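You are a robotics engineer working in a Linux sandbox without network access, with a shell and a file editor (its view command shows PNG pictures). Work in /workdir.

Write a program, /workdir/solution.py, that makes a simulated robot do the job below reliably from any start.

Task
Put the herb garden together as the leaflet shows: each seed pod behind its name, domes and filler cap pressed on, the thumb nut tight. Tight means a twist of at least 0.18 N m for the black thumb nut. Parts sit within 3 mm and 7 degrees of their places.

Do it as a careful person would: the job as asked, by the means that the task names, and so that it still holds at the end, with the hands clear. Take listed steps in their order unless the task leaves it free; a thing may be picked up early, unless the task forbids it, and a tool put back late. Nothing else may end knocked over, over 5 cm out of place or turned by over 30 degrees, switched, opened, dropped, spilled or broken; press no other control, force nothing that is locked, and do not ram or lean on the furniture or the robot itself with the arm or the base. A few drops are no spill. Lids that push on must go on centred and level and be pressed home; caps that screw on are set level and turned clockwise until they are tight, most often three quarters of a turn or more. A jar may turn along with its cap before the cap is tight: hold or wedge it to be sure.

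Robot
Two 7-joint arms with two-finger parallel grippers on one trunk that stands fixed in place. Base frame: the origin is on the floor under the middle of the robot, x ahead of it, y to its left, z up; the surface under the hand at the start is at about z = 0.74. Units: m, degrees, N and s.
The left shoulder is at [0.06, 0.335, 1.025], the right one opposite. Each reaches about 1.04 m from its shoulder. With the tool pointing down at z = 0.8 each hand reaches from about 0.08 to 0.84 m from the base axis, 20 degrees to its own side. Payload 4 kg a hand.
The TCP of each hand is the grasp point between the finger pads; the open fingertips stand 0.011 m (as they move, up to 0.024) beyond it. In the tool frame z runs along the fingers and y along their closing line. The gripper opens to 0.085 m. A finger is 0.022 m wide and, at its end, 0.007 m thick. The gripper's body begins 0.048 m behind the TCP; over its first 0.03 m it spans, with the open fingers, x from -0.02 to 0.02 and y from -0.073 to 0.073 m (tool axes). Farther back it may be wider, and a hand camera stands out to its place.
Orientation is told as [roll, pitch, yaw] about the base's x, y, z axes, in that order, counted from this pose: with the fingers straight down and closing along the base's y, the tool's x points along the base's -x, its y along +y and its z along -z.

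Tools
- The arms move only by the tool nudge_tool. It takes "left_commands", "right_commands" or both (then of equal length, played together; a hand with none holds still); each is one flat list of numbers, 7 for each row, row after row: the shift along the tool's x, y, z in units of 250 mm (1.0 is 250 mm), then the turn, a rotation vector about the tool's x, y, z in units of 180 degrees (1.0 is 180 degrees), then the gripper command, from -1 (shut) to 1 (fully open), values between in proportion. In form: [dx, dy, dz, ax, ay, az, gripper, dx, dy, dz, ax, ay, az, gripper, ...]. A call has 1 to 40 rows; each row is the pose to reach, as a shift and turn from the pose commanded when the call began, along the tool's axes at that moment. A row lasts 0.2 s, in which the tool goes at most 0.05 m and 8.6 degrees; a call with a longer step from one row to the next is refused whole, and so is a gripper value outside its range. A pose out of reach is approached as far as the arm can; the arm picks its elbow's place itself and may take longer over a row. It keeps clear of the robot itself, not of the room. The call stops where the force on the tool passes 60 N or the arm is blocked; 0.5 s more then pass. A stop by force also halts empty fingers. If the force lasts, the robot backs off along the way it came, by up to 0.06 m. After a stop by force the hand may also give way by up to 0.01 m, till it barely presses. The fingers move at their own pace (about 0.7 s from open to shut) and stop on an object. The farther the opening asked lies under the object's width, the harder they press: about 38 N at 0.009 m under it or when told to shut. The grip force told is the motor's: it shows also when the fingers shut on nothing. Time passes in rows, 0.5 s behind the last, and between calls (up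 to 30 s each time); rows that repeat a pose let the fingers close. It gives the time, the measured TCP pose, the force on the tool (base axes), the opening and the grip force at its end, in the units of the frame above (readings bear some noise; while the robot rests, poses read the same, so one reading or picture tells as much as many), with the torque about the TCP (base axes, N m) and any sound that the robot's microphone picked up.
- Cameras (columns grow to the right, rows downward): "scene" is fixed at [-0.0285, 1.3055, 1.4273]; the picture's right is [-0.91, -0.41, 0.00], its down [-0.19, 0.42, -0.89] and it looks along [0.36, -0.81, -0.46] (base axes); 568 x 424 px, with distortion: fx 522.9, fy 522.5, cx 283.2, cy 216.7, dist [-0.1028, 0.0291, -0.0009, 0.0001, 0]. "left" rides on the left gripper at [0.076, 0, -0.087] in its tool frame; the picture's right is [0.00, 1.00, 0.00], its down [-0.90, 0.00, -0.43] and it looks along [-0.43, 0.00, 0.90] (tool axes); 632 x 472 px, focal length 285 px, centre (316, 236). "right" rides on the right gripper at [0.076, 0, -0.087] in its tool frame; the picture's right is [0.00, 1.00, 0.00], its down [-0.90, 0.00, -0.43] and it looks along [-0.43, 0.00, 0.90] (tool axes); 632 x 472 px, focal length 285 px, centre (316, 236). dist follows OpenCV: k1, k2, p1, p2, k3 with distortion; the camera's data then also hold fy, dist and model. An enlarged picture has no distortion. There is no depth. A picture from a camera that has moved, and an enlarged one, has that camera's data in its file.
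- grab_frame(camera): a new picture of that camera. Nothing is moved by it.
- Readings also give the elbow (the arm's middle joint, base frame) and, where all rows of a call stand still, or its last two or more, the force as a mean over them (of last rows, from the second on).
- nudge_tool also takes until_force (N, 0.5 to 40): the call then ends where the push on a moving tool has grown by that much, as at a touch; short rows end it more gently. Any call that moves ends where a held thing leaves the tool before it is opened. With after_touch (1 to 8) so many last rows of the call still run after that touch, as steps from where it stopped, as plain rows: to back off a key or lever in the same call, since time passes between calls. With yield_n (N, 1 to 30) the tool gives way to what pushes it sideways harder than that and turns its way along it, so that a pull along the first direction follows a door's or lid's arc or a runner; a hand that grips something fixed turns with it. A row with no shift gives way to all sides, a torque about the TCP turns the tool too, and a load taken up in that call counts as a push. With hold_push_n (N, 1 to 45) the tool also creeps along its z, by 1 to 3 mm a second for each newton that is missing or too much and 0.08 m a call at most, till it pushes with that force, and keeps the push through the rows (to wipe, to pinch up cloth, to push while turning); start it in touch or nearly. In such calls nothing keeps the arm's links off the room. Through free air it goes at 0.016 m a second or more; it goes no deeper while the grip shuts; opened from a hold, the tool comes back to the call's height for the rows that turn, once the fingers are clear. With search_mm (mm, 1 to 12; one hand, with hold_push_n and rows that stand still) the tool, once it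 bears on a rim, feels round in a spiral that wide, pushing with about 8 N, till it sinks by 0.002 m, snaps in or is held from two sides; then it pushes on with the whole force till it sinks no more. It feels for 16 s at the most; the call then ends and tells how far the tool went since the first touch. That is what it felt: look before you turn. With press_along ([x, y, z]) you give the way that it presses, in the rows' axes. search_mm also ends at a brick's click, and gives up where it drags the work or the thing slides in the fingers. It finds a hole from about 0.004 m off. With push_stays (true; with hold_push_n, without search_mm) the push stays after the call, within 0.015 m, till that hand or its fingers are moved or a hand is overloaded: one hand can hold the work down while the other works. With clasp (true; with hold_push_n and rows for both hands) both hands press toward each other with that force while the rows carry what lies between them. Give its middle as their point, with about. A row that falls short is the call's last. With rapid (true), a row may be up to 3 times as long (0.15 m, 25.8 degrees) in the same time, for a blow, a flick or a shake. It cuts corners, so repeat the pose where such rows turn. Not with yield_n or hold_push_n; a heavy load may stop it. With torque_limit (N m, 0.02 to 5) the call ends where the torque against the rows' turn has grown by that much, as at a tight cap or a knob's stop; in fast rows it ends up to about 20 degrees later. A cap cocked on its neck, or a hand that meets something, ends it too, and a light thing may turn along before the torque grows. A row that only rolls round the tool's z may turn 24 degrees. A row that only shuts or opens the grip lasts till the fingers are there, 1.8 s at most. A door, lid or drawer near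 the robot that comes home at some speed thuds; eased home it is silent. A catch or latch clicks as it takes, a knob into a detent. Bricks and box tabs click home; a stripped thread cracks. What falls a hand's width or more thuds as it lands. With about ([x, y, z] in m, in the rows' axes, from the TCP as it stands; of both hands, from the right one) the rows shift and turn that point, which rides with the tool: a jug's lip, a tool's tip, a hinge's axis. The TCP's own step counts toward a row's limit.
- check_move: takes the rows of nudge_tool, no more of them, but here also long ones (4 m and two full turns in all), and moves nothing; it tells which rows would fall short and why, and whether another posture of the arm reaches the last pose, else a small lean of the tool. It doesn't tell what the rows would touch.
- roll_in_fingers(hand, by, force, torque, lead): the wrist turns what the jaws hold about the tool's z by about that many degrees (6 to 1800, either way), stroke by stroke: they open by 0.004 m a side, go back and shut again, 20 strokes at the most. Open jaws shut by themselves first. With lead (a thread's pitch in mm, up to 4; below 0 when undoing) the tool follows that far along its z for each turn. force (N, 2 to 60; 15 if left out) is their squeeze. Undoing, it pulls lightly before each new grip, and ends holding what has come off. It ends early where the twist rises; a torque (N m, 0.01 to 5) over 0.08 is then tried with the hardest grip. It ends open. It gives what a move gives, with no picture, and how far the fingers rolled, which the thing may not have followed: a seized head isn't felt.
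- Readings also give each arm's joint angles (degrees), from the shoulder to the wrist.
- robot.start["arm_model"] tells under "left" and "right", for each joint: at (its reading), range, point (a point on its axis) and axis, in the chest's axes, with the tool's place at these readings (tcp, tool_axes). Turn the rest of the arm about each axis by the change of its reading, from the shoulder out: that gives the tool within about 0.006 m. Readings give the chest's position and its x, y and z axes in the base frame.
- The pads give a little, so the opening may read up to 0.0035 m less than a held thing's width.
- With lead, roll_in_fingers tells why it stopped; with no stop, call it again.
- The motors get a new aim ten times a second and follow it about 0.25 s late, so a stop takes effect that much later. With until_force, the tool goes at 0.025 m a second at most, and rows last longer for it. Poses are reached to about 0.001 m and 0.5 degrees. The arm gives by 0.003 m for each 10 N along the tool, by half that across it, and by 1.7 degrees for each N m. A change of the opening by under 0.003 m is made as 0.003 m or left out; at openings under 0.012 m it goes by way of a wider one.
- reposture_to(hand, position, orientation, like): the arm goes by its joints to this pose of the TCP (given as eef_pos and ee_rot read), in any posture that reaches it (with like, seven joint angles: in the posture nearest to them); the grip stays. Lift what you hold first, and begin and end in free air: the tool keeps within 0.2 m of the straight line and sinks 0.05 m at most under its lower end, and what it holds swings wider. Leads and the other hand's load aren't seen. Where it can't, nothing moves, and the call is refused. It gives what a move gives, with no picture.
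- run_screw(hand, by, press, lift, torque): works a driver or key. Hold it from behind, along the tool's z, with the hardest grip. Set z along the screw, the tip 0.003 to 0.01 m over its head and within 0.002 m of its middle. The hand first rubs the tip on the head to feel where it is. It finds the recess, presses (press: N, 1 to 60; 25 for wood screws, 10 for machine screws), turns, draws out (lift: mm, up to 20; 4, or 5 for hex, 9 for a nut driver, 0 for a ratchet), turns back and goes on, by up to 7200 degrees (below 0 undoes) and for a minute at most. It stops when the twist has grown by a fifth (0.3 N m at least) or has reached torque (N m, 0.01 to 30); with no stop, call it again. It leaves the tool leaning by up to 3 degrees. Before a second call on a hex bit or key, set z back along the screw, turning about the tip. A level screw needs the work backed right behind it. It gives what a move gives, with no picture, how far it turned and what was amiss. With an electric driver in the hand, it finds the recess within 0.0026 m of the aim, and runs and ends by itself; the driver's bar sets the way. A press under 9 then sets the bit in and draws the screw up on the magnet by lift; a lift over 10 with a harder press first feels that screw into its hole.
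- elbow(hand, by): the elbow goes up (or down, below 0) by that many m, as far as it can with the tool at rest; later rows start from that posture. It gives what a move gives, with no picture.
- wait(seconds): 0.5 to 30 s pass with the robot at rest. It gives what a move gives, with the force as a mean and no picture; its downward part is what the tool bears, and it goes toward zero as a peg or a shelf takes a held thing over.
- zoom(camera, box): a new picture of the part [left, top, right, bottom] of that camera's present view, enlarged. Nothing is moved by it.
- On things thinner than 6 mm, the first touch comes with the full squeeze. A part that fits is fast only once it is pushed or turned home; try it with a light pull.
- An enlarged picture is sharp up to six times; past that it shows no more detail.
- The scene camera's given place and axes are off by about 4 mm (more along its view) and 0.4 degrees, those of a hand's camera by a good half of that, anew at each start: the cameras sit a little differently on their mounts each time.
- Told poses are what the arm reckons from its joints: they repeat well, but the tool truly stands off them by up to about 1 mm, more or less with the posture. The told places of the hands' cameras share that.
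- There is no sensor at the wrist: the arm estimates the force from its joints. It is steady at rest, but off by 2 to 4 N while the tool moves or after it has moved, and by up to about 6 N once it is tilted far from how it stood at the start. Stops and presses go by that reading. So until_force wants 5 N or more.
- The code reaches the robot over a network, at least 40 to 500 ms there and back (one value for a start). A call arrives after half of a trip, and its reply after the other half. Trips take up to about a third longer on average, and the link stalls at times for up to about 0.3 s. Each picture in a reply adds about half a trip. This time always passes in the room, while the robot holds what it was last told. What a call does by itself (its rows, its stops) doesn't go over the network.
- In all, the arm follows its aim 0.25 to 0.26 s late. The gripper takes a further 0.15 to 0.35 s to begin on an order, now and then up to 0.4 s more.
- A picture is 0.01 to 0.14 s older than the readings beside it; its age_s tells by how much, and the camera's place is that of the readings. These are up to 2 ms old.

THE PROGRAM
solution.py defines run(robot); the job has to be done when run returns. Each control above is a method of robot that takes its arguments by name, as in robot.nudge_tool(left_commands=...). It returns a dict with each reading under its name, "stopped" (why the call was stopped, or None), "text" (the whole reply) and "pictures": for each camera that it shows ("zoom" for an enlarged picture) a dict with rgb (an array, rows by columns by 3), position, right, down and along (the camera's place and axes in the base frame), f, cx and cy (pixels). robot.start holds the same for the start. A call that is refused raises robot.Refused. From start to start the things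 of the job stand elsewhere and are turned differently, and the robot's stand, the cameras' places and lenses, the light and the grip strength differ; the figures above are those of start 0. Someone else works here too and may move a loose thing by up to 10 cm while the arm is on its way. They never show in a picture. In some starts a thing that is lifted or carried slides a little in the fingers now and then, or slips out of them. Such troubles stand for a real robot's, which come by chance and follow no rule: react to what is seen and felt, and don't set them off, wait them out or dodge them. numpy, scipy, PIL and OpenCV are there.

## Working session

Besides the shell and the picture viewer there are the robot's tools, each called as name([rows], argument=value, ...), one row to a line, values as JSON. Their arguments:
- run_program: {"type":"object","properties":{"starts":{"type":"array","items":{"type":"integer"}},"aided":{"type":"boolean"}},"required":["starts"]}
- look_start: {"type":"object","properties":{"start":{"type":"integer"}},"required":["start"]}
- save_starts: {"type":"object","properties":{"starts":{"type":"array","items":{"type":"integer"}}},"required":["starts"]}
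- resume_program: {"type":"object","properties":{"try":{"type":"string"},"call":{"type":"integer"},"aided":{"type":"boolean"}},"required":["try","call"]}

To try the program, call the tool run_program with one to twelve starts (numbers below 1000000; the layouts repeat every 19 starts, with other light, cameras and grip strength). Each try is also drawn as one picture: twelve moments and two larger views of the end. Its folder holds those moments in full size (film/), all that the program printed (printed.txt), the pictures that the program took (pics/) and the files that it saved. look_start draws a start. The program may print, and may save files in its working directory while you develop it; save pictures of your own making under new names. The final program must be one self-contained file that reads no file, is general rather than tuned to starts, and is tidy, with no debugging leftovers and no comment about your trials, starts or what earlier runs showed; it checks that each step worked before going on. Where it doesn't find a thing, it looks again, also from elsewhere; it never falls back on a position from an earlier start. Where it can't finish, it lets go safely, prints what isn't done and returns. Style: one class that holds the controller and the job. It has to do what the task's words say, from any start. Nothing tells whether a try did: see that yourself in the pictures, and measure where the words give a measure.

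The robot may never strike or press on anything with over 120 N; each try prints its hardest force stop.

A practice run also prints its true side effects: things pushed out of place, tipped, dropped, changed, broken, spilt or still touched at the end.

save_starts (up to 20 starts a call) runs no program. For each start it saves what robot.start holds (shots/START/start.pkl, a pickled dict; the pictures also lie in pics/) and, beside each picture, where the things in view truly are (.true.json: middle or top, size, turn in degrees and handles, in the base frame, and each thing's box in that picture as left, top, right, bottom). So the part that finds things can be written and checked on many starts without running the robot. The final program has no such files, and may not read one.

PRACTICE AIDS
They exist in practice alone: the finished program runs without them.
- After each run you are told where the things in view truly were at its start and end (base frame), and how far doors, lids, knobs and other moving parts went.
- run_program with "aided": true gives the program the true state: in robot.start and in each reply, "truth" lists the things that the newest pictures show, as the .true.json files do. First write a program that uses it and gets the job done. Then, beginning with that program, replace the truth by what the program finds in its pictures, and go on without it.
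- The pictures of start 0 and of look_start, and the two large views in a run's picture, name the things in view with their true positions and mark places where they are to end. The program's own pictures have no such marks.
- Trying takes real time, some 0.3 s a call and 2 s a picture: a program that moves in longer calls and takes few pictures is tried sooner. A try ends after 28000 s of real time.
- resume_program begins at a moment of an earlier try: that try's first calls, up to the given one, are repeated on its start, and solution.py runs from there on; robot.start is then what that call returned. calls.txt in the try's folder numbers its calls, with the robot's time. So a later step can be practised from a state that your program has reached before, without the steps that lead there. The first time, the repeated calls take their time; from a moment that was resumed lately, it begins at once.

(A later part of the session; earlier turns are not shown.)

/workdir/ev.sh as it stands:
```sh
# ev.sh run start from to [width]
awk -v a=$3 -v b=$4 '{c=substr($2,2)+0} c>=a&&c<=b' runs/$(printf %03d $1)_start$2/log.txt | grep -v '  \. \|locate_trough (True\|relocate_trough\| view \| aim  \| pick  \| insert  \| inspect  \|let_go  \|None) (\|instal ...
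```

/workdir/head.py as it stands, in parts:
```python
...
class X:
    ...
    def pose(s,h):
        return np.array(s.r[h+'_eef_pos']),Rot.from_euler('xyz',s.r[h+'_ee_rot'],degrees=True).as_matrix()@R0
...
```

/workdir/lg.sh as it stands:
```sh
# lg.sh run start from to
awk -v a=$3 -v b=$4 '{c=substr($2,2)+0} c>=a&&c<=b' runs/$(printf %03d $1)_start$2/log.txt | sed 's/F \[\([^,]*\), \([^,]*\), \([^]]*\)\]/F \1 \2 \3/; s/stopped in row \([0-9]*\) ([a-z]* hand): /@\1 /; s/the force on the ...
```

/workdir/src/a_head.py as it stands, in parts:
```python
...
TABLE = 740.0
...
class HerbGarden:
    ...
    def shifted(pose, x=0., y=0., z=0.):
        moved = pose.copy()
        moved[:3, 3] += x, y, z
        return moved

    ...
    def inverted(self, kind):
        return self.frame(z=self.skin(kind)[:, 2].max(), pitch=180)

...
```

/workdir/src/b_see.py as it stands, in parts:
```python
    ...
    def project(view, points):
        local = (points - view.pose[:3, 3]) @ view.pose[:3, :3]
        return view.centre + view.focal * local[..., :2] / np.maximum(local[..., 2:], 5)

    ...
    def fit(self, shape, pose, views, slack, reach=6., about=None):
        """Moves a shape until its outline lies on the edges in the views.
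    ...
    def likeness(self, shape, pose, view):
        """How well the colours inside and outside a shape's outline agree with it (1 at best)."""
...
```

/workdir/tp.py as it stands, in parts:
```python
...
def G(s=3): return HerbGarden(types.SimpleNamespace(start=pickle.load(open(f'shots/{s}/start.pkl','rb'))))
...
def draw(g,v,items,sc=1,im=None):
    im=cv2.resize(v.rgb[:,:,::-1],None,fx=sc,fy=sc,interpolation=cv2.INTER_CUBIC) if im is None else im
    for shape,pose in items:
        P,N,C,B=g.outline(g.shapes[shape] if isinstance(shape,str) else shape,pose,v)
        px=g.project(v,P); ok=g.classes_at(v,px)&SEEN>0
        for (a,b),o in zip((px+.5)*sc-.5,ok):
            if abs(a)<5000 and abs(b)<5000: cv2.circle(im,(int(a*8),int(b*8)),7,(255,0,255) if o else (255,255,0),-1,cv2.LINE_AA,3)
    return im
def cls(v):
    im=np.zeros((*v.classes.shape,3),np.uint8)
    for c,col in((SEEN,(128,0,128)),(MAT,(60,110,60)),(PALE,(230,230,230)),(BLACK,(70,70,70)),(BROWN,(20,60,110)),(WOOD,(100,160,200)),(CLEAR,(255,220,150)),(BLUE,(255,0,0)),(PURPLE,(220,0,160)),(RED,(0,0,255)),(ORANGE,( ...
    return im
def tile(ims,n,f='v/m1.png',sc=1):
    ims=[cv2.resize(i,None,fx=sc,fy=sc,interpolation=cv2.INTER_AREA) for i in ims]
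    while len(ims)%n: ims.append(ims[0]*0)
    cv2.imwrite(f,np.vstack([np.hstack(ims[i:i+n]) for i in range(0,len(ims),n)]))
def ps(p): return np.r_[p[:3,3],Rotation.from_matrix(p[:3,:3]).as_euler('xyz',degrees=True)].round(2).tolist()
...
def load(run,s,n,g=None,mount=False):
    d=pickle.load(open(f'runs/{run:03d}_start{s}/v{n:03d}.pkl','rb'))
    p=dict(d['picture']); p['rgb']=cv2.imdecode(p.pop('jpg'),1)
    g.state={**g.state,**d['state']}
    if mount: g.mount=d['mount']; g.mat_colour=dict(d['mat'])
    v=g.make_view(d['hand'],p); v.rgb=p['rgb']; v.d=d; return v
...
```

```bash
cd /workdir; sh ev.sh 20 37 0 700 135 | grep -v '^c[0-9]* survey'
```

```text
c28 calib 0.6
c36 calib 0.8
c36 NOW deck
c36 plan deck right 90 0 30 3 
c39 locate deck True 1 0.97 0.65 422 -20 740 0 0 92.1 err0 0 0.0 yaw92 tilt0
c41 locate deck True 0.97 0.93 0.73 422 -20 740 0 0 92.1 err0 0 0.0 yaw92 tilt0
c45 locate_held -1 -1 36 -179 0 -90.1 err0 0 -0.3 yaw7 tilt0
c45 aim RAISED the deck cannot be brought to its place as it is held
c48 locate_held -2 0 36 -179 0 -90.0 err1 0 0.2 yaw-90 tilt0
c71 recover  
c71 plan deck left 270 -35 30 12 
c73 locate deck True 0.89 0.97 0.54 439 -19 740 0 0 -90.2 err1 0 -0.0 yaw-90 tilt0
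c75 locate deck True 0.92 0.94 0.25 439 -19 740 0 0 -90.1 err1 0 -0.0 yaw-90 tilt0
c79 locate_held 12 0 36 -145 0 89.7 err0 0 0.1 yaw8 tilt0
c86 draw_near
c90 is_seated deck True 0.94 0.97 1.12 err0 1 -0.0 yaw8 tilt0
c90 install deck
c90 INVPLAN left 90 45 3 412 285 755 0 80 110.0
c93 locate basket True 1 1 0.92 394 -506 740 0 0 -0.0 err0 0 0.0 yaw-56 tilt0
c95 locate basket True 1 1 0.92 394 -506 740 0 0 0.0 err0 0 0.0 yaw-56 tilt0
c100 locate_held -36 0 59 -135 0 -89.9 err0 0 0.1 yaw-172 tilt81
c109 relocate basket 1 415 284 755 0 80 109.4 err0 0 0.7 yaw-172 tilt79
c109 INVPLAN right 180 143 8 400 40 796 180 0 180.0
c112 locate basket True 0.87 0.65 0.91 416 284 755 0 80 109.4 err0 0 0.7 yaw-172 tilt79
c114 locate basket True 0.91 0.68 0.91 416 284 755 0 80 109.2 err0 0 0.7 yaw-172 tilt79
c118 locate_held -25 0 -19 0 -36 179.4 err0 1 0.1 yaw-150 tilt179
c122 NOW basket
c127 relocate basket 2 400 39 796 180 0 180.0 err0 0 -0.0 yaw-150 tilt180
c127 plan basket right 105 143 63 7 1 412 285 755.9
c130 locate basket True 1 0 0.94 400 39 796 180 0 180.0 err0 0 0.0 yaw-150 tilt180
c132 locate basket True 1 0.87 0.94 400 39 796 180 0 180.0 err0 0 0.0 yaw-150 tilt180
c136 locate_held -27 0 -17 -36 -9 -101.9 err0 0 1.0 yaw-173 tilt77
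c145 relocate basket 1 412 285 755 0 80 110.0 err0 0 -0.3 yaw-171 tilt79
c145 plan basket left 180 45 63 3 0 480 100 740.0
c148 locate basket True 0.85 1 0.9 412 285 755 0 80 109.6 err0 0 -0.3 yaw-171 tilt79
c150 locate basket True 0.76 1 0.86 413 286 755 0 80 110.8 err0 0 -0.3 yaw-171 tilt79
c154 locate_held -32 1 48 179 -44 -0.6 err0 0 0.0 yaw90 tilt4
c163 relocate basket 0 481 102 740 0 0 -0.0 err0 0 -0.0 yaw91 tilt0
c163 plan basket left 60 0 63 0 
c165 locate basket True 1 1 0.93 481 102 740 0 0 -0.0 err0 0 -0.0 yaw91 tilt0
c167 locate basket True 0.98 1 0.94 481 102 740 0 0 -0.0 err0 0 -0.0 yaw91 tilt0
c171 locate_held 0 0 66 -180 0 -120.0 err0 0 0.1 yaw68 tilt0
c177 is_seated basket True 0.99 0.55 0.5 err0 0 -0.0 yaw68 tilt0
c177 install basket
c177 INVPLAN left 165 53 6 471 188 755 -110 90 0.0
c179 locate basil True 0.92 1 0.49 665 -218 740 0 0 -0.0 err0 0 0.0 yaw-177 tilt0
c181 locate basil True 0.95 1 0.6 665 -219 740 0 0 -0.0 err0 0 0.0 yaw-177 tilt0
c185 locate_held -40 0 54 -160 -50 -24.2 err0 0 0.3 yaw19 tilt90
c194 relocate basil 1 474 190 755 -109 90 0.0 err0 0 -0.0 yaw19 tilt90
c194 INVPLAN right 180 143 6 400 40 794 180 0 180.0
c197 locate basil True 0.98 0.76 0.88 475 190 755 -109 90 0.0 err0 0 -0.0 yaw19 tilt90
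c199 locate basil True 0.96 0.77 0.85 475 190 755 -109 90 0.0 err0 0 -0.0 yaw19 tilt90
c203 locate_held -24 0 -14 0 -36 -179.6 err0 0 -0.8 yaw40 tilt179
c207 NOW basil
c212 relocate RAISED the basil is no longer where it was
c249 recover basil 
c285 recover basil 
c321 recover basil 
c321 SKIP no basil was found
c321 INVPLAN right 165 -37 3 392 320 767 70 90 0.0
c323 locate dome True 0.78 1 0.57 398 -345 740 0 0 -0.0 err-1 1 0.0 yaw-82 tilt0
c325 locate dome True 0.65 1 0.47 398 -345 740 0 0 -0.0 err-1 1 0.0 yaw-82 tilt0
c329 locate_held 12 0 27 168 35 -18.5 err0 0 -2.0 yaw20 tilt90
c338 relocate dome 1 390 319 767 69 90 0.0 err0 0 -0.9 yaw20 tilt90
c338 INVPLAN left 0 -135 6 460 100 776 180 0 180.0
c341 locate dome True 1 0.99 0.82 390 318 767 70 90 0.0 err0 0 -0.9 yaw20 tilt90
c343 locate dome True 0.96 0.94 0.94 390 318 767 69 90 0.0 err0 0 -0.9 yaw20 tilt90
c347 locate_held 8 0 5 0 -45 0.1 err0 0 -0.2 yaw-72 tilt180
c351 NOW dome
c356 relocate dome 2 460 99 776 -180 0 180.0 err0 0 -0.0 yaw-72 tilt180
c356 plan dome left 285 -135 70 5 1 407 320 767.1
c358 locate dome True 0.99 1 0.93 459 100 776 180 0 180.0 err0 0 -0.0 yaw-72 tilt180
c360 locate dome True 1 1 0.93 459 100 776 180 0 180.0 err0 0 -0.0 yaw-72 tilt180
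c365 locate_held 11 0 5 -43 -10 79.3 err0 0 -0.1 yaw161 tilt90
c374 relocate dome 1 406 320 767 109 90 0.0 err0 0 -0.9 yaw160 tilt90
c374 plan dome left 180 45 70 4 0 460 100 740.0
c376 locate dome True 1 1 0.94 407 321 767 109 90 0.0 err0 0 -0.9 yaw160 tilt90
c378 locate dome True 0.95 1 0.94 406 321 767 108 90 0.0 err0 0 -0.9 yaw160 tilt90
c382 locate_held -10 0 25 178 -45 0.1 err-1 0 -0.6 yaw-138 tilt2
c391 relocate dome 0 460 99 740 0 0 0.0 err0 0 -0.0 yaw-138 tilt0
c391 plan dome left 45 0 70 6 
c393 locate dome True 0.98 1 0.94 460 99 740 0 0 0.0 err0 0 0.0 yaw-138 tilt0
c395 locate dome True 1 1 0.94 460 99 740 0 0 0.0 err0 0 0.0 yaw-138 tilt0
c399 locate_held -1 0 28 -179 0 -135.3 err0 0 -1.5 yaw-160 tilt0
c407 is_seated dome True 0.95 1 0.29 err0 0 0.0 yaw-161 tilt0
c407 install dome
c407 INVPLAN left 45 -45 5 475 187 753 -70 90 0.0
c409 locate cap True 0.92 1 0.91 544 219 740 0 0 -0.0 
c411 locate cap True 0.85 1 0.91 545 220 740 0 0 -0.0 
c415 locate_held 10 0 44 144 -29 -125.3 
c424 relocate cap 1 486 196 753 -70 90 0.0 
c424 INVPLAN left 0 -127 6 480 100 764 180 0 180.0
c426 locate cap True 0.96 1 0.91 487 196 753 -71 90 0.0 
c428 locate cap True 0.92 1 0.9 487 196 753 -71 90 0.0 
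c432 locate_held 8 0 11 1 -53 -0.4 
c436 NOW cap
c441 relocate cap 2 479 99 764 180 0 180.0 
c441 plan cap left 285 -127 44 6 1 475 187 753.7
c443 locate cap True 0.91 1 0.91 479 99 764 180 0 180.0 
c445 locate cap True 0.95 1 0.91 479 99 764 -180 0 180.0 
c449 locate_held 9 0 13 -51 -11 80.9 
c458 relocate cap 1 475 187 753 -70 90 0.0 
c458 plan cap left 0 -37 44 6 0 480 100 740.0
c460 locate cap True 0.89 1 0.92 474 188 753 -68 90 0.0 
c462 locate cap True 0.87 1 0.92 474 188 753 -69 90 0.0 
c466 locate_held 7 0 29 179 -37 179.9 
c475 relocate cap 0 479 99 740 0 0 -0.0 
c475 plan cap left 60 0 44 0 
c477 locate cap True 1 1 0.91 479 100 740 0 0 -0.0 
c479 locate cap True 1 1 0.86 480 100 740 0 0 -0.0 
c483 locate_held 0 0 36 180 0 -119.9 
c494 press_home
c497 is_seated cap True 1 1.91 0.91 
c497 install cap
c497 INVPLAN left 255 53 8 443 190 755 -110 90 0.0
c500 locate nut True 1 1 0.91 388 195 740 0 0 -0.0 
c502 locate nut True 1 1 0.91 388 195 740 0 0 -0.0 
c506 locate_held -8 0 32 127 -12 80.8 
c515 relocate nut 1 440 185 755 -106 90 0.0 
c515 INVPLAN right 180 143 6 400 40 758 180 0 180.0
c518 locate nut True 0.84 1 0.91 441 185 755 -111 90 0.0 
c520 locate nut True 0.81 1 0.91 441 185 755 -110 90 0.0 
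c524 locate_held -8 0 8 1 -37 180.0 
c531 locate_held -8 0 8 1 -37 180.0 
c538 locate_held -8 0 8 1 -37 180.0 
c545 locate_held -8 0 8 1 -37 180.0 
c552 locate_held -8 0 8 1 -37 180.0 
c575 recover  basil 447 180 755 -110 90 0.0 err0 0 -0.0 yaw20 tilt90 nut 425 116 755 23 90 0.0 
c575 NOW nut
c579 relocate nut 1 425 117 755 24 90 0.0 
c579 plan nut right 180 53 46 8 0 480 100 740.0
c582 locate nut True 0.94 1 0.92 427 116 755 24 90 0.0 
c584 locate nut True 0.94 1 0.91 428 115 755 23 90 0.0 
c588 locate_held -10 0 27 178 -52 0.5 
c597 relocate nut 2 481 98 758 180 0 180.0 
```

```bash
cd /workdir; sh lg.sh 20 37 36 52 170; sh ev.sh 20 20 150 900 125 | grep -v '^c[0-9]* survey' | awk 'NR<48 || NR>125'
```

```text
c36 view 15 right survey
c36 calib 0.8
c36 survey ((deck 422.6 -20.7 740.0 0.0 -0.0 92.2) (trough 681.3 -45.0 740.0 0.0 -0.0 7.3) (leaflet 824.9 324.7 740.0 -0.0 -0.0 -94.7) (hood 624.4 445.6 740.0 0.0 0.0 12.
c36 NOW deck
c36 plan (deck (right 90 0 30 3.2 ))
c37   . r 21  429.0 -20.7 852.1 -0.5 0.2 -155.5 F 0.8 -1.6 -0.9 g 30.0 0.0  
c38   . r 3  422.4 -20.5 853.5 -0.2 0.3 -178.1 F 0.2 0.0 -0.2 g 30.0 0.0  
c39 view 16 right pick
c39 locate (deck True 1.0 0.97 0.65 422.6 -20.8 740.0 0.0 -0.0 92.1 err0.6 0.2 0.0 yaw92.0 tilt0)
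c40   . r 4  422.2 -21.4 801.1 0.0 -0.4 -177.5 F -0.1 -1.3 1.3 g 30.0 0.1  
c41 view 17 right pick
c41 locate (deck True 0.97 0.93 0.73 422.7 -20.9 740.0 0.0 -0.0 92.1 err0.7 0.1 0.0 yaw92.0 tilt0)
c42   . r 7 uf: 6 422.8 -21.0 775.5 0.3 -0.1 -178.0 F -0.4 -0.4 2.6 g 30.0 0.0  
c43   . r 1  422.8 -20.8 776.4 0.0 0.1 -178.0 F 0.4 -1.0 1.9 g 14.0 38.9  
c44   . r 17  646.0 -16.8 998.3 -0.1 0.0 97.2 F 0.3 -0.4 -2.1 g 14.0 38.6  
c45 view 18 right aim
c45 locate_held (-1.0 -1.0 36.6 -179.8 0.1 -90.1 err0.9 0.3 -0.3 yaw7.0 tilt0)
c45 locate_trough (True (0.61 49 21) 713.2 -35.8 740.0 0.0 -0.0 7.5 err-64.2 -8.4 0.0 yaw8.0 tilt0)
c45 aim RAISED Setback(the deck cannot be brought to its place as it is held)
c45 insert RAISED Setback(the deck cannot be brought to its place as it is held)
c45 install RAISED Setback(the deck cannot be brought to its place as it is held)
c46   . r 21  551.2 -17.7 967.9 0.0 0.0 -109.8 F -1.0 -0.7 -1.0 g 14.0 38.6  
c47   . r 15  483.4 -18.7 946.8 0.0 0.2 -0.1 F -0.9 -0.4 -1.6 g 14.0 38.6  
c48 view 19 right aim
c48 locate_held (-2.0 -0.4 36.6 -179.8 0.0 -90.0 err1.2 -0.1 0.2 yaw-90.0 tilt0)
c49   . r 7  438.4 -19.6 812.3 0.0 0.2 -0.2 F -0.4 -0.7 -1.2 g 14.0 39.1  
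c50   . r 1  438.5 -19.7 803.6 0.0 0.1 0.3 F -1.0 -0.5 0.0 g 14.0 38.6  
c51   . r 7 uf: 6 437.1 -19.7 776.2 0.0 0.2 -0.2 F 0.8 -0.1 2.6 g 14.0 39.1  
c52   . r 1  437.2 -19.9 774.2 -0.1 0.3 -0.2 F 0.0 0.0 1.0 g 22.4 0.1  
c156 relocate basil 1 430 -67 755 69 90 0.0 err1 0 -0.0 yaw-160 tilt90
c156 INVPLAN right 180 143 8 400 180 794 180 0 180.0
c158 locate basil True 0.98 0.81 0.89 429 -67 755 70 90 0.0 err0 0 -0.0 yaw-160 tilt90
c160 locate basil True 1 0.81 0.89 429 -67 755 70 90 0.0 err0 0 -0.0 yaw-160 tilt90
c164 locate_held -26 0 -14 0 -36 179.8 err0 0 -0.1 yaw-155 tilt180
c168 NOW basil
c173 relocate RAISED the basil is no longer where it was
c210 recover basil 
c246 recover basil 
c282 recover basil 
c282 SKIP no basil was found
c282 INVPLAN left 90 45 6 407 240 767 110 90 0.0
c285 locate dome True 1 1 0.93 410 -301 740 0 0 -0.0 err0 0 0.0 yaw-90 tilt0
c287 locate dome True 0.99 1 0.93 410 -301 740 0 0 -0.0 err0 0 0.0 yaw-90 tilt0
c291 locate_held -15 0 25 -134 0 -89.9 err0 0 0.2 yaw-163 tilt90
c300 relocate dome 1 412 238 767 109 90 0.0 
c300 INVPLAN left 180 135 7 400 220 776 180 0 180.0
c302 locate dome True 0.74 1 0.41 412 239 767 109 90 0.0 
c304 locate dome True 0.74 1 0.42 412 239 767 109 90 0.0 
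c308 locate_held -8 0 6 0 -45 180.0 
c314 NOW dome
c319 relocate dome 2 406 215 776 -180 0 180.0 
c319 plan dome left 315 135 70 7 1 407 240 767.1
c321 locate dome True 0.73 1 0.61 405 214 776 -180 0 180.0 
c323 locate dome False 0.51 0.91 0.39 405 214 776 -180 0 180.0 
c328 relocate dome 2 405 215 776 -180 0 -180.0 
c328 plan dome left 315 135 70 7 1 407 240 767.1
c330 locate dome True 0.73 1 0.61 405 214 776 -180 0 -180.0 
c332 locate dome False 0 0 0.39 405 214 776 -180 0 -180.0 
c337 relocate dome 2 406 215 776 -180 0 180.0 
c337 plan dome left 315 135 70 7 1 407 240 767.1
c339 locate dome True 0.73 1 0.61 405 214 776 -180 0 -180.0 
c341 locate dome False 0.49 0 0.39 405 214 776 -180 0 -180.0 
c346 relocate dome 2 406 215 776 -180 0 -180.0 
c346 plan dome left 315 135 70 7 1 407 240 767.1
c348 locate dome True 0.73 1 0.61 405 214 776 -180 0 -180.0 
c350 locate dome False 0 0 0.38 405 214 776 -180 0 -180.0 
c355 relocate dome 2 406 215 776 -180 0 180.0 
c355 plan dome left 315 135 70 7 1 407 240 767.1
c357 locate dome True 0.73 1 0.61 405 214 776 -180 0 180.0 
c359 locate dome False 0.49 0 0.39 405 214 776 -180 0 180.0 
c364 relocate dome 2 406 215 776 -180 0 -180.0 
c364 plan dome left 315 135 70 7 1 407 240 767.1
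c366 locate dome True 0.73 1 0.61 405 214 776 -180 0 -180.0 
c368 locate dome False 0.48 0.91 0.39 405 214 776 -180 0 -180.0 
c373 relocate dome 2 405 215 776 -180 0 -180.0 
c373 plan dome left 315 135 70 7 1 407 240 767.1
c655 plan dome left 315 135 70 7 1 407 240 767.1
c657 locate dome True 0.73 1 0.61 405 214 776 -180 0 180.0 
c659 locate dome False 0.51 0.91 0.39 405 214 776 -180 0 180.0 
c664 relocate dome 2 406 215 776 -180 0 180.0 
c664 plan dome left 315 135 70 7 1 407 240 767.1
c666 locate dome True 0.73 1 0.61 405 214 776 -180 0 -180.0 
c668 locate dome False 0.51 0.91 0.39 405 214 776 -180 0 -180.0 
c673 relocate dome 2 406 215 776 -180 0 180.0 
c673 plan dome left 315 135 70 7 1 407 240 767.1
c675 locate dome True 0.73 1 0.61 405 214 776 -180 0 180.0 
c677 locate dome False 0.51 0.91 0.39 405 214 776 -180 0 180.0 
c677 SKIP the dome could not be measured
c677 INVPLAN left 90 53 6 395 -7 753 70 90 0.0
c679 locate cap True 0.91 1 0.91 632 412 740 0 0 0.0 
c681 locate cap True 0.93 1 0.91 632 412 740 0 0 0.0 
c685 locate_held -16 0 37 -127 0 -90.0 
c694 relocate cap 1 399 -6 753 64 90 0.0 
c694 INVPLAN right 180 143 8 400 -20 764 180 0 180.0
c696 locate cap True 0 1 0.92 399 -6 753 69 90 0.0 
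c698 locate cap True 0.94 1 0.92 399 -5 753 70 90 0.0 
c702 locate_held -8 0 7 0 -36 179.8 
c706 NOW cap
c711 relocate cap 2 400 -19 764 180 0 180.0 
c711 plan cap right 270 143 44 7 1 395 -7 753.7
c713 locate cap True 1 1 0.91 400 -19 764 -180 0 180.0 
c715 locate cap True 0.94 1 0.91 400 -18 764 -180 0 180.0 
c719 locate_held -7 0 10 37 0 90.1 
c728 relocate cap 1 395 -7 753 69 90 0.0 
c728 plan cap right 180 53 44 6 0 440 -100 740.0
c730 locate cap True 1 1 0.91 395 -7 753 69 90 0.0 
c732 locate cap True 1 1 0.91 395 -7 753 69 90 0.0 
c736 locate_held -11 0 26 -179 -53 0.0 
c745 relocate cap 0 440 -101 740 0 0 -0.0 
c745 plan cap right 120 0 44 0 
c747 locate cap True 1 1 0.91 440 -101 740 0 0 -0.0 
c749 locate cap True 1 1 0.87 440 -101 740 0 0 0.0 
c753 locate_held 0 0 36 180 0 -59.8 
c761 is_seated cap True 1 1 0.91 
c761 install cap
c761 INVPLAN right 285 45 6 403 -9 755 -110 90 0.0
c763 locate nut True 1 1 0.91 451 344 740 0 0 -0.0 
c765 locate nut True 0.98 1 0.91 450 344 740 0 0 -0.0 
c769 locate_held -8 0 31 135 10 100.7 
c778 relocate nut 1 404 -13 755 -109 90 0.0 
c778 INVPLAN right 0 -127 8 440 -100 758 180 0 180.0
c780 locate nut True 0 1 0.92 404 -14 755 -110 90 0.0 
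c782 locate nut True 0.78 1 0.91 404 -13 755 -109 90 0.0 
c786 locate_held 10 0 11 0 -53 0.0 
c793 locate_held 11 0 11 0 -53 0.0 
c800 locate_held 10 0 11 0 -53 0.0 
c807 locate_held 10 0 11 0 -53 0.0 
c815 locate_held 10 0 11 0 -54 0.0 
c855 recover basil dome 405 215 776 -180 0 180.0  nut 436 -110 755 70 90 0.0 
c855 NOW nut
c859 relocate nut 1 437 -110 755 71 90 0.0 
c859 plan nut right 180 53 46 12 0 440 -100 740.0
c861 locate nut True 0.92 1 0.92 437 -111 755 70 90 0.0 
c863 locate nut True 0.96 1 0.91 437 -112 755 72 90 0.0 
c867 locate_held -12 0 30 -178 -53 -0.0 
c876 relocate nut 0 440 -100 740 0 0 -0.0 
```

```bash
cd /workdir; sh lg.sh 20 20 783 800 170;  sh lg.sh 20 37 521 533 170; grep 'c2[01][0-9] view\|c59[0-9] view\|c57[6-9] view' runs/020_start37/log.txt | head -12 | tr '\n' ';'; grep 'c32[1-3] view\|c17[0-3] view' runs/020_start20/log.txt | tr '\n' ';'; echo; for r in 018 019 020; do cat runs/${r}_*/log.txt; done | grep 'locate_trough (' | grep -v relocate | sed 's/.*locate_trough (//; s/np\.[A-Za-z_]*//' | awk -F'[(), ]+' '{k=$1" spread"$4; if($2<.8) print $0}' | cut -c1-130 | sort -t'(' -k2 | head -50
```

```text
c783   . r 8 uf: 6 404.6 -11.9 770.4 0.0 -36.9 110.1 F -1.0 3.2 -0.5 g 46.0 0.0  
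c784   . r 1  404.5 -12.0 770.4 0.0 -36.8 110.1 F -0.9 3.2 -0.5 g 30.0 17.8  
c785   . r 20  410.9 -51.9 850.7 1.5 52.9 121.2 F -1.1 2.1 0.3 g 30.0 17.4  
c786 view 301 right aim
c786 locate_held (10.9 0.3 11.6 0.8 -53.4 0.0 )
c787   . r 8  433.1 -86.0 791.0 0.9 53.5 120.7 F -0.6 1.9 -1.4 g 30.0 17.9  
c788   . r 1  431.8 -86.6 784.3 1.6 53.4 121.2 F -3.1 1.1 0.4 g 30.0 17.5  
c789   . r 8 uf: 6 431.7 -85.1 763.5 0.8 53.3 120.5 F -0.8 1.8 1.2 g 30.0 18.1 @8 TOUCH
c790   . r 2 hold_push_n: 10 search_mm: 4 431.7 -84.1 763.2 0.1 53.6 119.2 F -1.6 2.0 5.4 g 30.0 17.9  
c791   . r 3 uf: 6 431.4 -84.1 763.3 0.0 53.6 119.4 F -2.2 1.8 -0.3 g 30.0 17.6 @3 TOUCH
c792   . r 8  411.1 -50.4 850.3 1.3 53.4 120.9 F -2.0 2.0 0.6 g 30.0 17.8  
c793 view 302 right aim
c793 locate_held (11.0 0.1 11.7 0.8 -53.5 0.0 )
c794   . r 8  432.3 -86.2 791.0 1.3 53.4 120.9 F -2.8 1.8 0.5 g 30.0 17.8  
c795   . r 1  432.3 -85.6 783.7 1.0 53.8 121.2 F 0.1 1.8 2.0 g 30.0 18.2  
c796   . r 7 uf: 6 431.4 -86.7 763.7 1.2 53.3 120.8 F -2.7 2.1 2.2 g 30.0 18.1 @7 TOUCH
c797   . r 2 hold_push_n: 10 search_mm: 4 431.0 -86.5 763.5 0.9 53.7 120.7 F -2.1 0.2 5.9 g 30.0 17.7  
c798   . r 3 uf: 6 430.4 -85.7 763.6 1.3 53.7 121.0 F -1.5 2.3 2.2 g 30.0 18.1 @3 TOUCH
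c799   . r 9  411.3 -51.6 849.0 1.6 53.3 121.2 F -1.0 1.6 -1.4 g 30.0 17.8  
c800 view 303 right aim
c800 locate_held (10.5 0.1 11.6 0.8 -53.7 0.0 )
c521   . r 8 uf: 6 442.3 185.5 767.0 0.0 53.0 -68.6 F 0.8 -1.5 -0.1 g 45.6 0.0  
c522   . r 1  442.9 184.5 767.0 0.0 53.0 -68.6 F 0.2 -1.6 0.2 g 30.0 18.7  
c523   . r 20  400.9 -3.4 856.1 -1.7 -37.1 -89.2 F -1.3 -0.5 2.2 g 30.0 18.6  
c524 view 169 right aim
c524 locate_held (-8.0 -0.2 8.5 1.4 -37.1 180.0 )
c525   . r 6  401.0 52.5 806.9 -1.3 -37.3 -89.2 F -0.7 -2.0 23.4 g 30.0 19.0  
c526   . r 1  400.4 53.6 787.9 -1.5 -37.1 -89.1 F 0.5 0.6 24.1 g 28.4 15.0  
c527   . r 7 uf: 6 400.4 53.3 786.3 -1.5 -36.7 -89.1 F 0.3 0.3 1.0 g 28.8 18.6 @4 TOUCH
c528   . r 2 hold_push_n: 10 search_mm: 4 401.2 52.5 786.2 -1.2 -36.7 -90.0 F 0.5 2.9 9.7 g 28.8 18.5  
c529   . r 7 uf: 6 400.6 51.9 786.0 -1.3 -36.7 -89.6 F -0.2 -0.2 0.4 g 28.8 18.8 @4 TOUCH
c530   . r 8  401.6 -5.2 856.3 -1.9 -37.2 -88.6 F -0.6 -1.1 0.7 g 28.8 18.5  
c531 view 170 right aim
c531 locate_held (-8.0 -0.2 8.5 1.4 -37.1 180.0 )
c532   . r 6  400.8 52.2 795.2 -1.6 -36.9 -88.8 F -0.4 -0.1 2.0 g 28.8 19.1  
c533   . r 1  399.9 50.6 787.9 -2.0 -37.3 -89.1 F -0.3 -0.8 2.3 g 28.8 18.9  
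468 c203 view 63 right aim;483 c210 view 64 left pick;487 c212 view 65 left pick;497 c217 view 66 right recover;499 c219 view 67 right recover;1308 c577 view 182 left pick;1312 c579 view 183 left pick;1347 c595 view 187 right ;1351 c597 view 188 right ;391 c171 view 52 left pick;395 c173 view 53 left pick;704 c321 view 112 left pick;706 c323 view 113 left pick;
False, (0.0, 0, 21), [550.9, -64.7, 740.0, 0.0, -0.0, 7.1], 'err[-0.4, 0.7, 0.0] yaw7.0 tilt0') (0s)
False, (0.0, 0, 21), [550.9, -65.1, 740.0, 0.0, -0.0, 7.0], 'err[-0.3, 0.3, 0.0] yaw7.0 tilt0') (0s)
False, (0.0, 0, 21), [551.0, -64.9, 740.0, 0.0, -0.0, 7.0], 'err[-0.3, 0.5, 0.0] yaw7.0 tilt0') (0s)
False, (0.0, 0, 21), [551.7, -64.9, 740.0, 0.0, -0.0, 7.0], 'err[0.4, 0.5, 0.0] yaw7.0 tilt0') (0s)
False, (0.56, 48, 21), [517.2, 75.2, 740.0, -0.0, 0.0, -85.7], '') (0s)
True, (0.61, 49, 21), [713.2, -35.8, 740.0, 0.0, -0.0, 7.5], 'err[-64.2, -8.4, 0.0] yaw8.0 tilt0') (0s)
True, (0.67, 58, 21), [515.4, 74.1, 740.0, -0.0, 0.0, -84.8], '') (0s)
```

```bash
cd /workdir; cat > t43.py <<'E'
from tp import *
ims=[]
for s,n,xy in((37,64,(400,40)),(37,65,(400,40)),(20,52,(400,180)),(20,53,(400,180))):
    g=G(s%19); v=load(20,s,n,g,True); P=g.shifted(g.inverted('basil'),*xy,TABLE)
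    r=g.fit(g.shapes['basil'],P,[v],(4,4,0,0,0,0),6); print(s,n,ps(r.pose),r.match,r.sharp,g.likeness(g.shapes['basil'],r.pose,v))
    u=g.project(v,r.pose[:3,3]-(0,0,25)); R=70
    c=lambda im,k:cv2.resize(cv2.getRectSubPix(im,(2*R*k,2*R*k),(float(u[0]*k),float(u[1]*k))),(420,420),interpolation=cv2.INTER_NEAREST)
    ims+=[c(draw(g,v,[('basil',r.pose)],3),3),c(cls(v),1)]
tile(ims,4)
E
python t43.py
```

```text
37 64 [400.21, 38.83, 794.0, 180.0, -0.0, 180.0] 0.7230769230769231 0.5543826432379294 0.44158741469957874
37 65 [399.68, 39.6, 794.0, 180.0, 0.0, -180.0] 0.8064516129032258 0.5492749236179424 0.4299595050887022
20 52 [400.37, 179.41, 794.0, 180.0, -0.0, 180.0] 0.7142857142857143 0.6114692132632081 0.43393630234017005
20 53 [399.8, 179.78, 794.0, 180.0, 0.0, -180.0] 0.9365079365079365 0.6222159977333165 0.43393630234017005
```

View /workdir/v/m1.png

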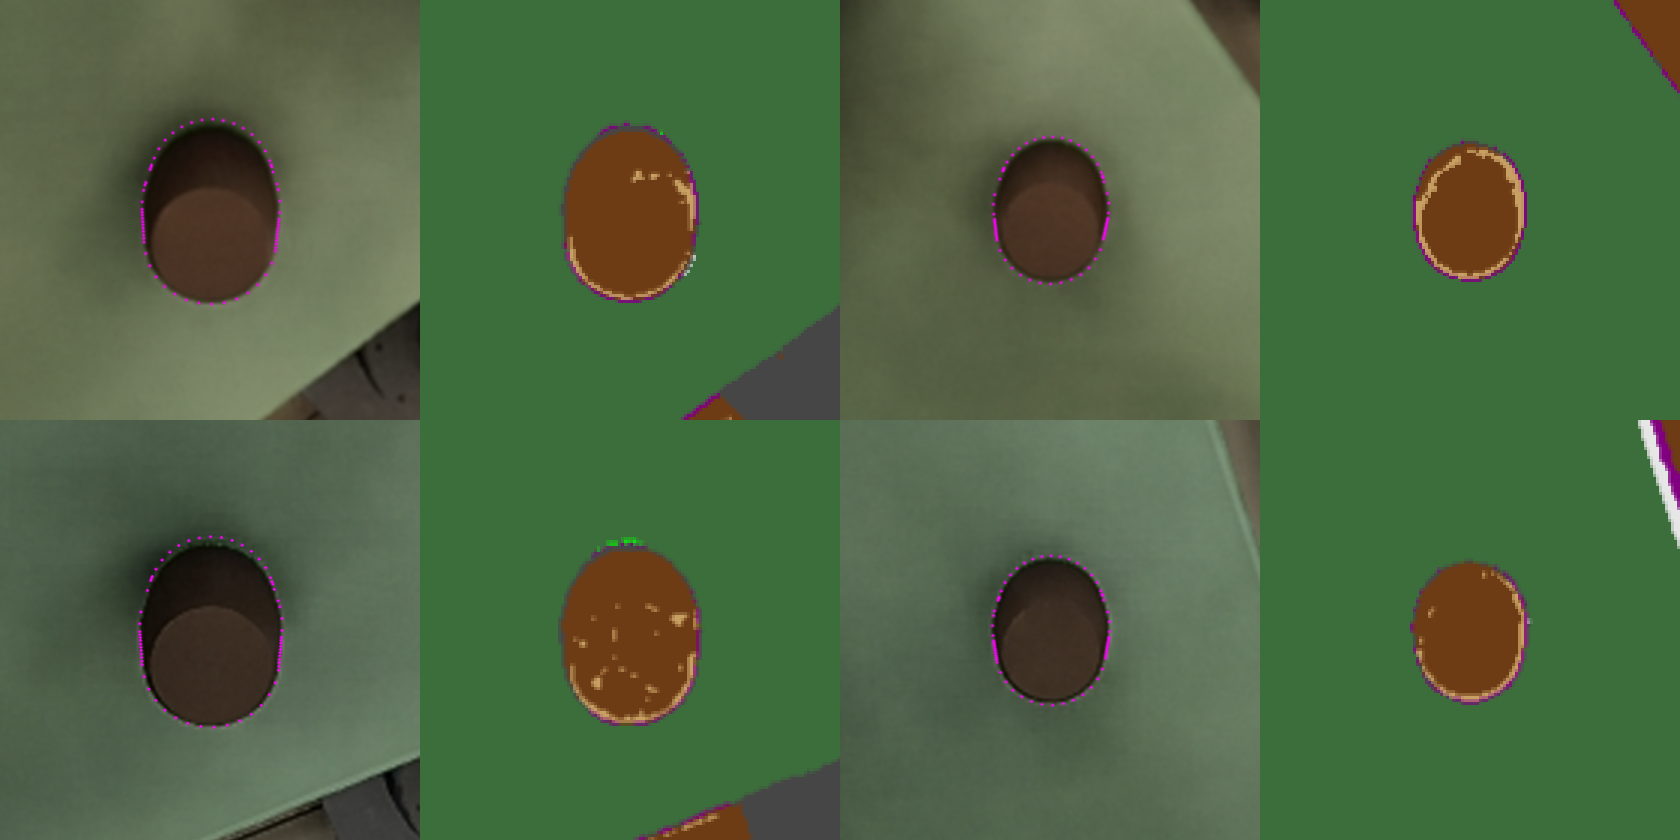

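```bash
cd /workdir; ls; wc -l src/*; cat mk.sh
```

```text
col.py
crop.py
dry.py
dry2.py
e1.py
e2.py
e3.py
e4.py
e5.py
e6.py
e7.py
e8.py
e9.py
ed.py
ev.sh
head.py
lay.py
lg.sh
meas.py
mk.sh
mont.py
moved.py
mv.py
p1.py
p2.py
pics
runs
shots
solution.py
src
src_015
src_017
src_018
src_019
start0
t1.py
t10.py
t11.py
t12.py
t13.py
t14.py
t15.py
t16.py
t17.py
t18.py
t19.py
t2.py
t20.py
t21.py
t22.py
t23.py
t24.py
t25.py
t26.py
t27.py
t28.py
t29.py
t3.py
t30.py
t31.py
t32.py
t33.py
t34.py
t35.py
t36.py
t37.py
t38.py
t39.py
t4.py
t40.py
t41.py
t42.py
t43.py
t5.py
t6.py
t7.py
t8.py
t9.py
tp.py
tr.py
v
vw.py
  223 src/a_head.py
  244 src/b_see.py
  306 src/c_find.py
  224 src/d_move.py
  532 src/e_job.py
   18 src/x_data.py
   26 src/x_drop.py
   45 src/x_flip.py
   20 src/x_nut.py
    5 src/x_run.py
   59 src/z_dev.py
 1702 total
cd /workdir/src; cat a_head.py b_see.py c_find.py d_move.py e_job.py "$@" > ../solution.py
```

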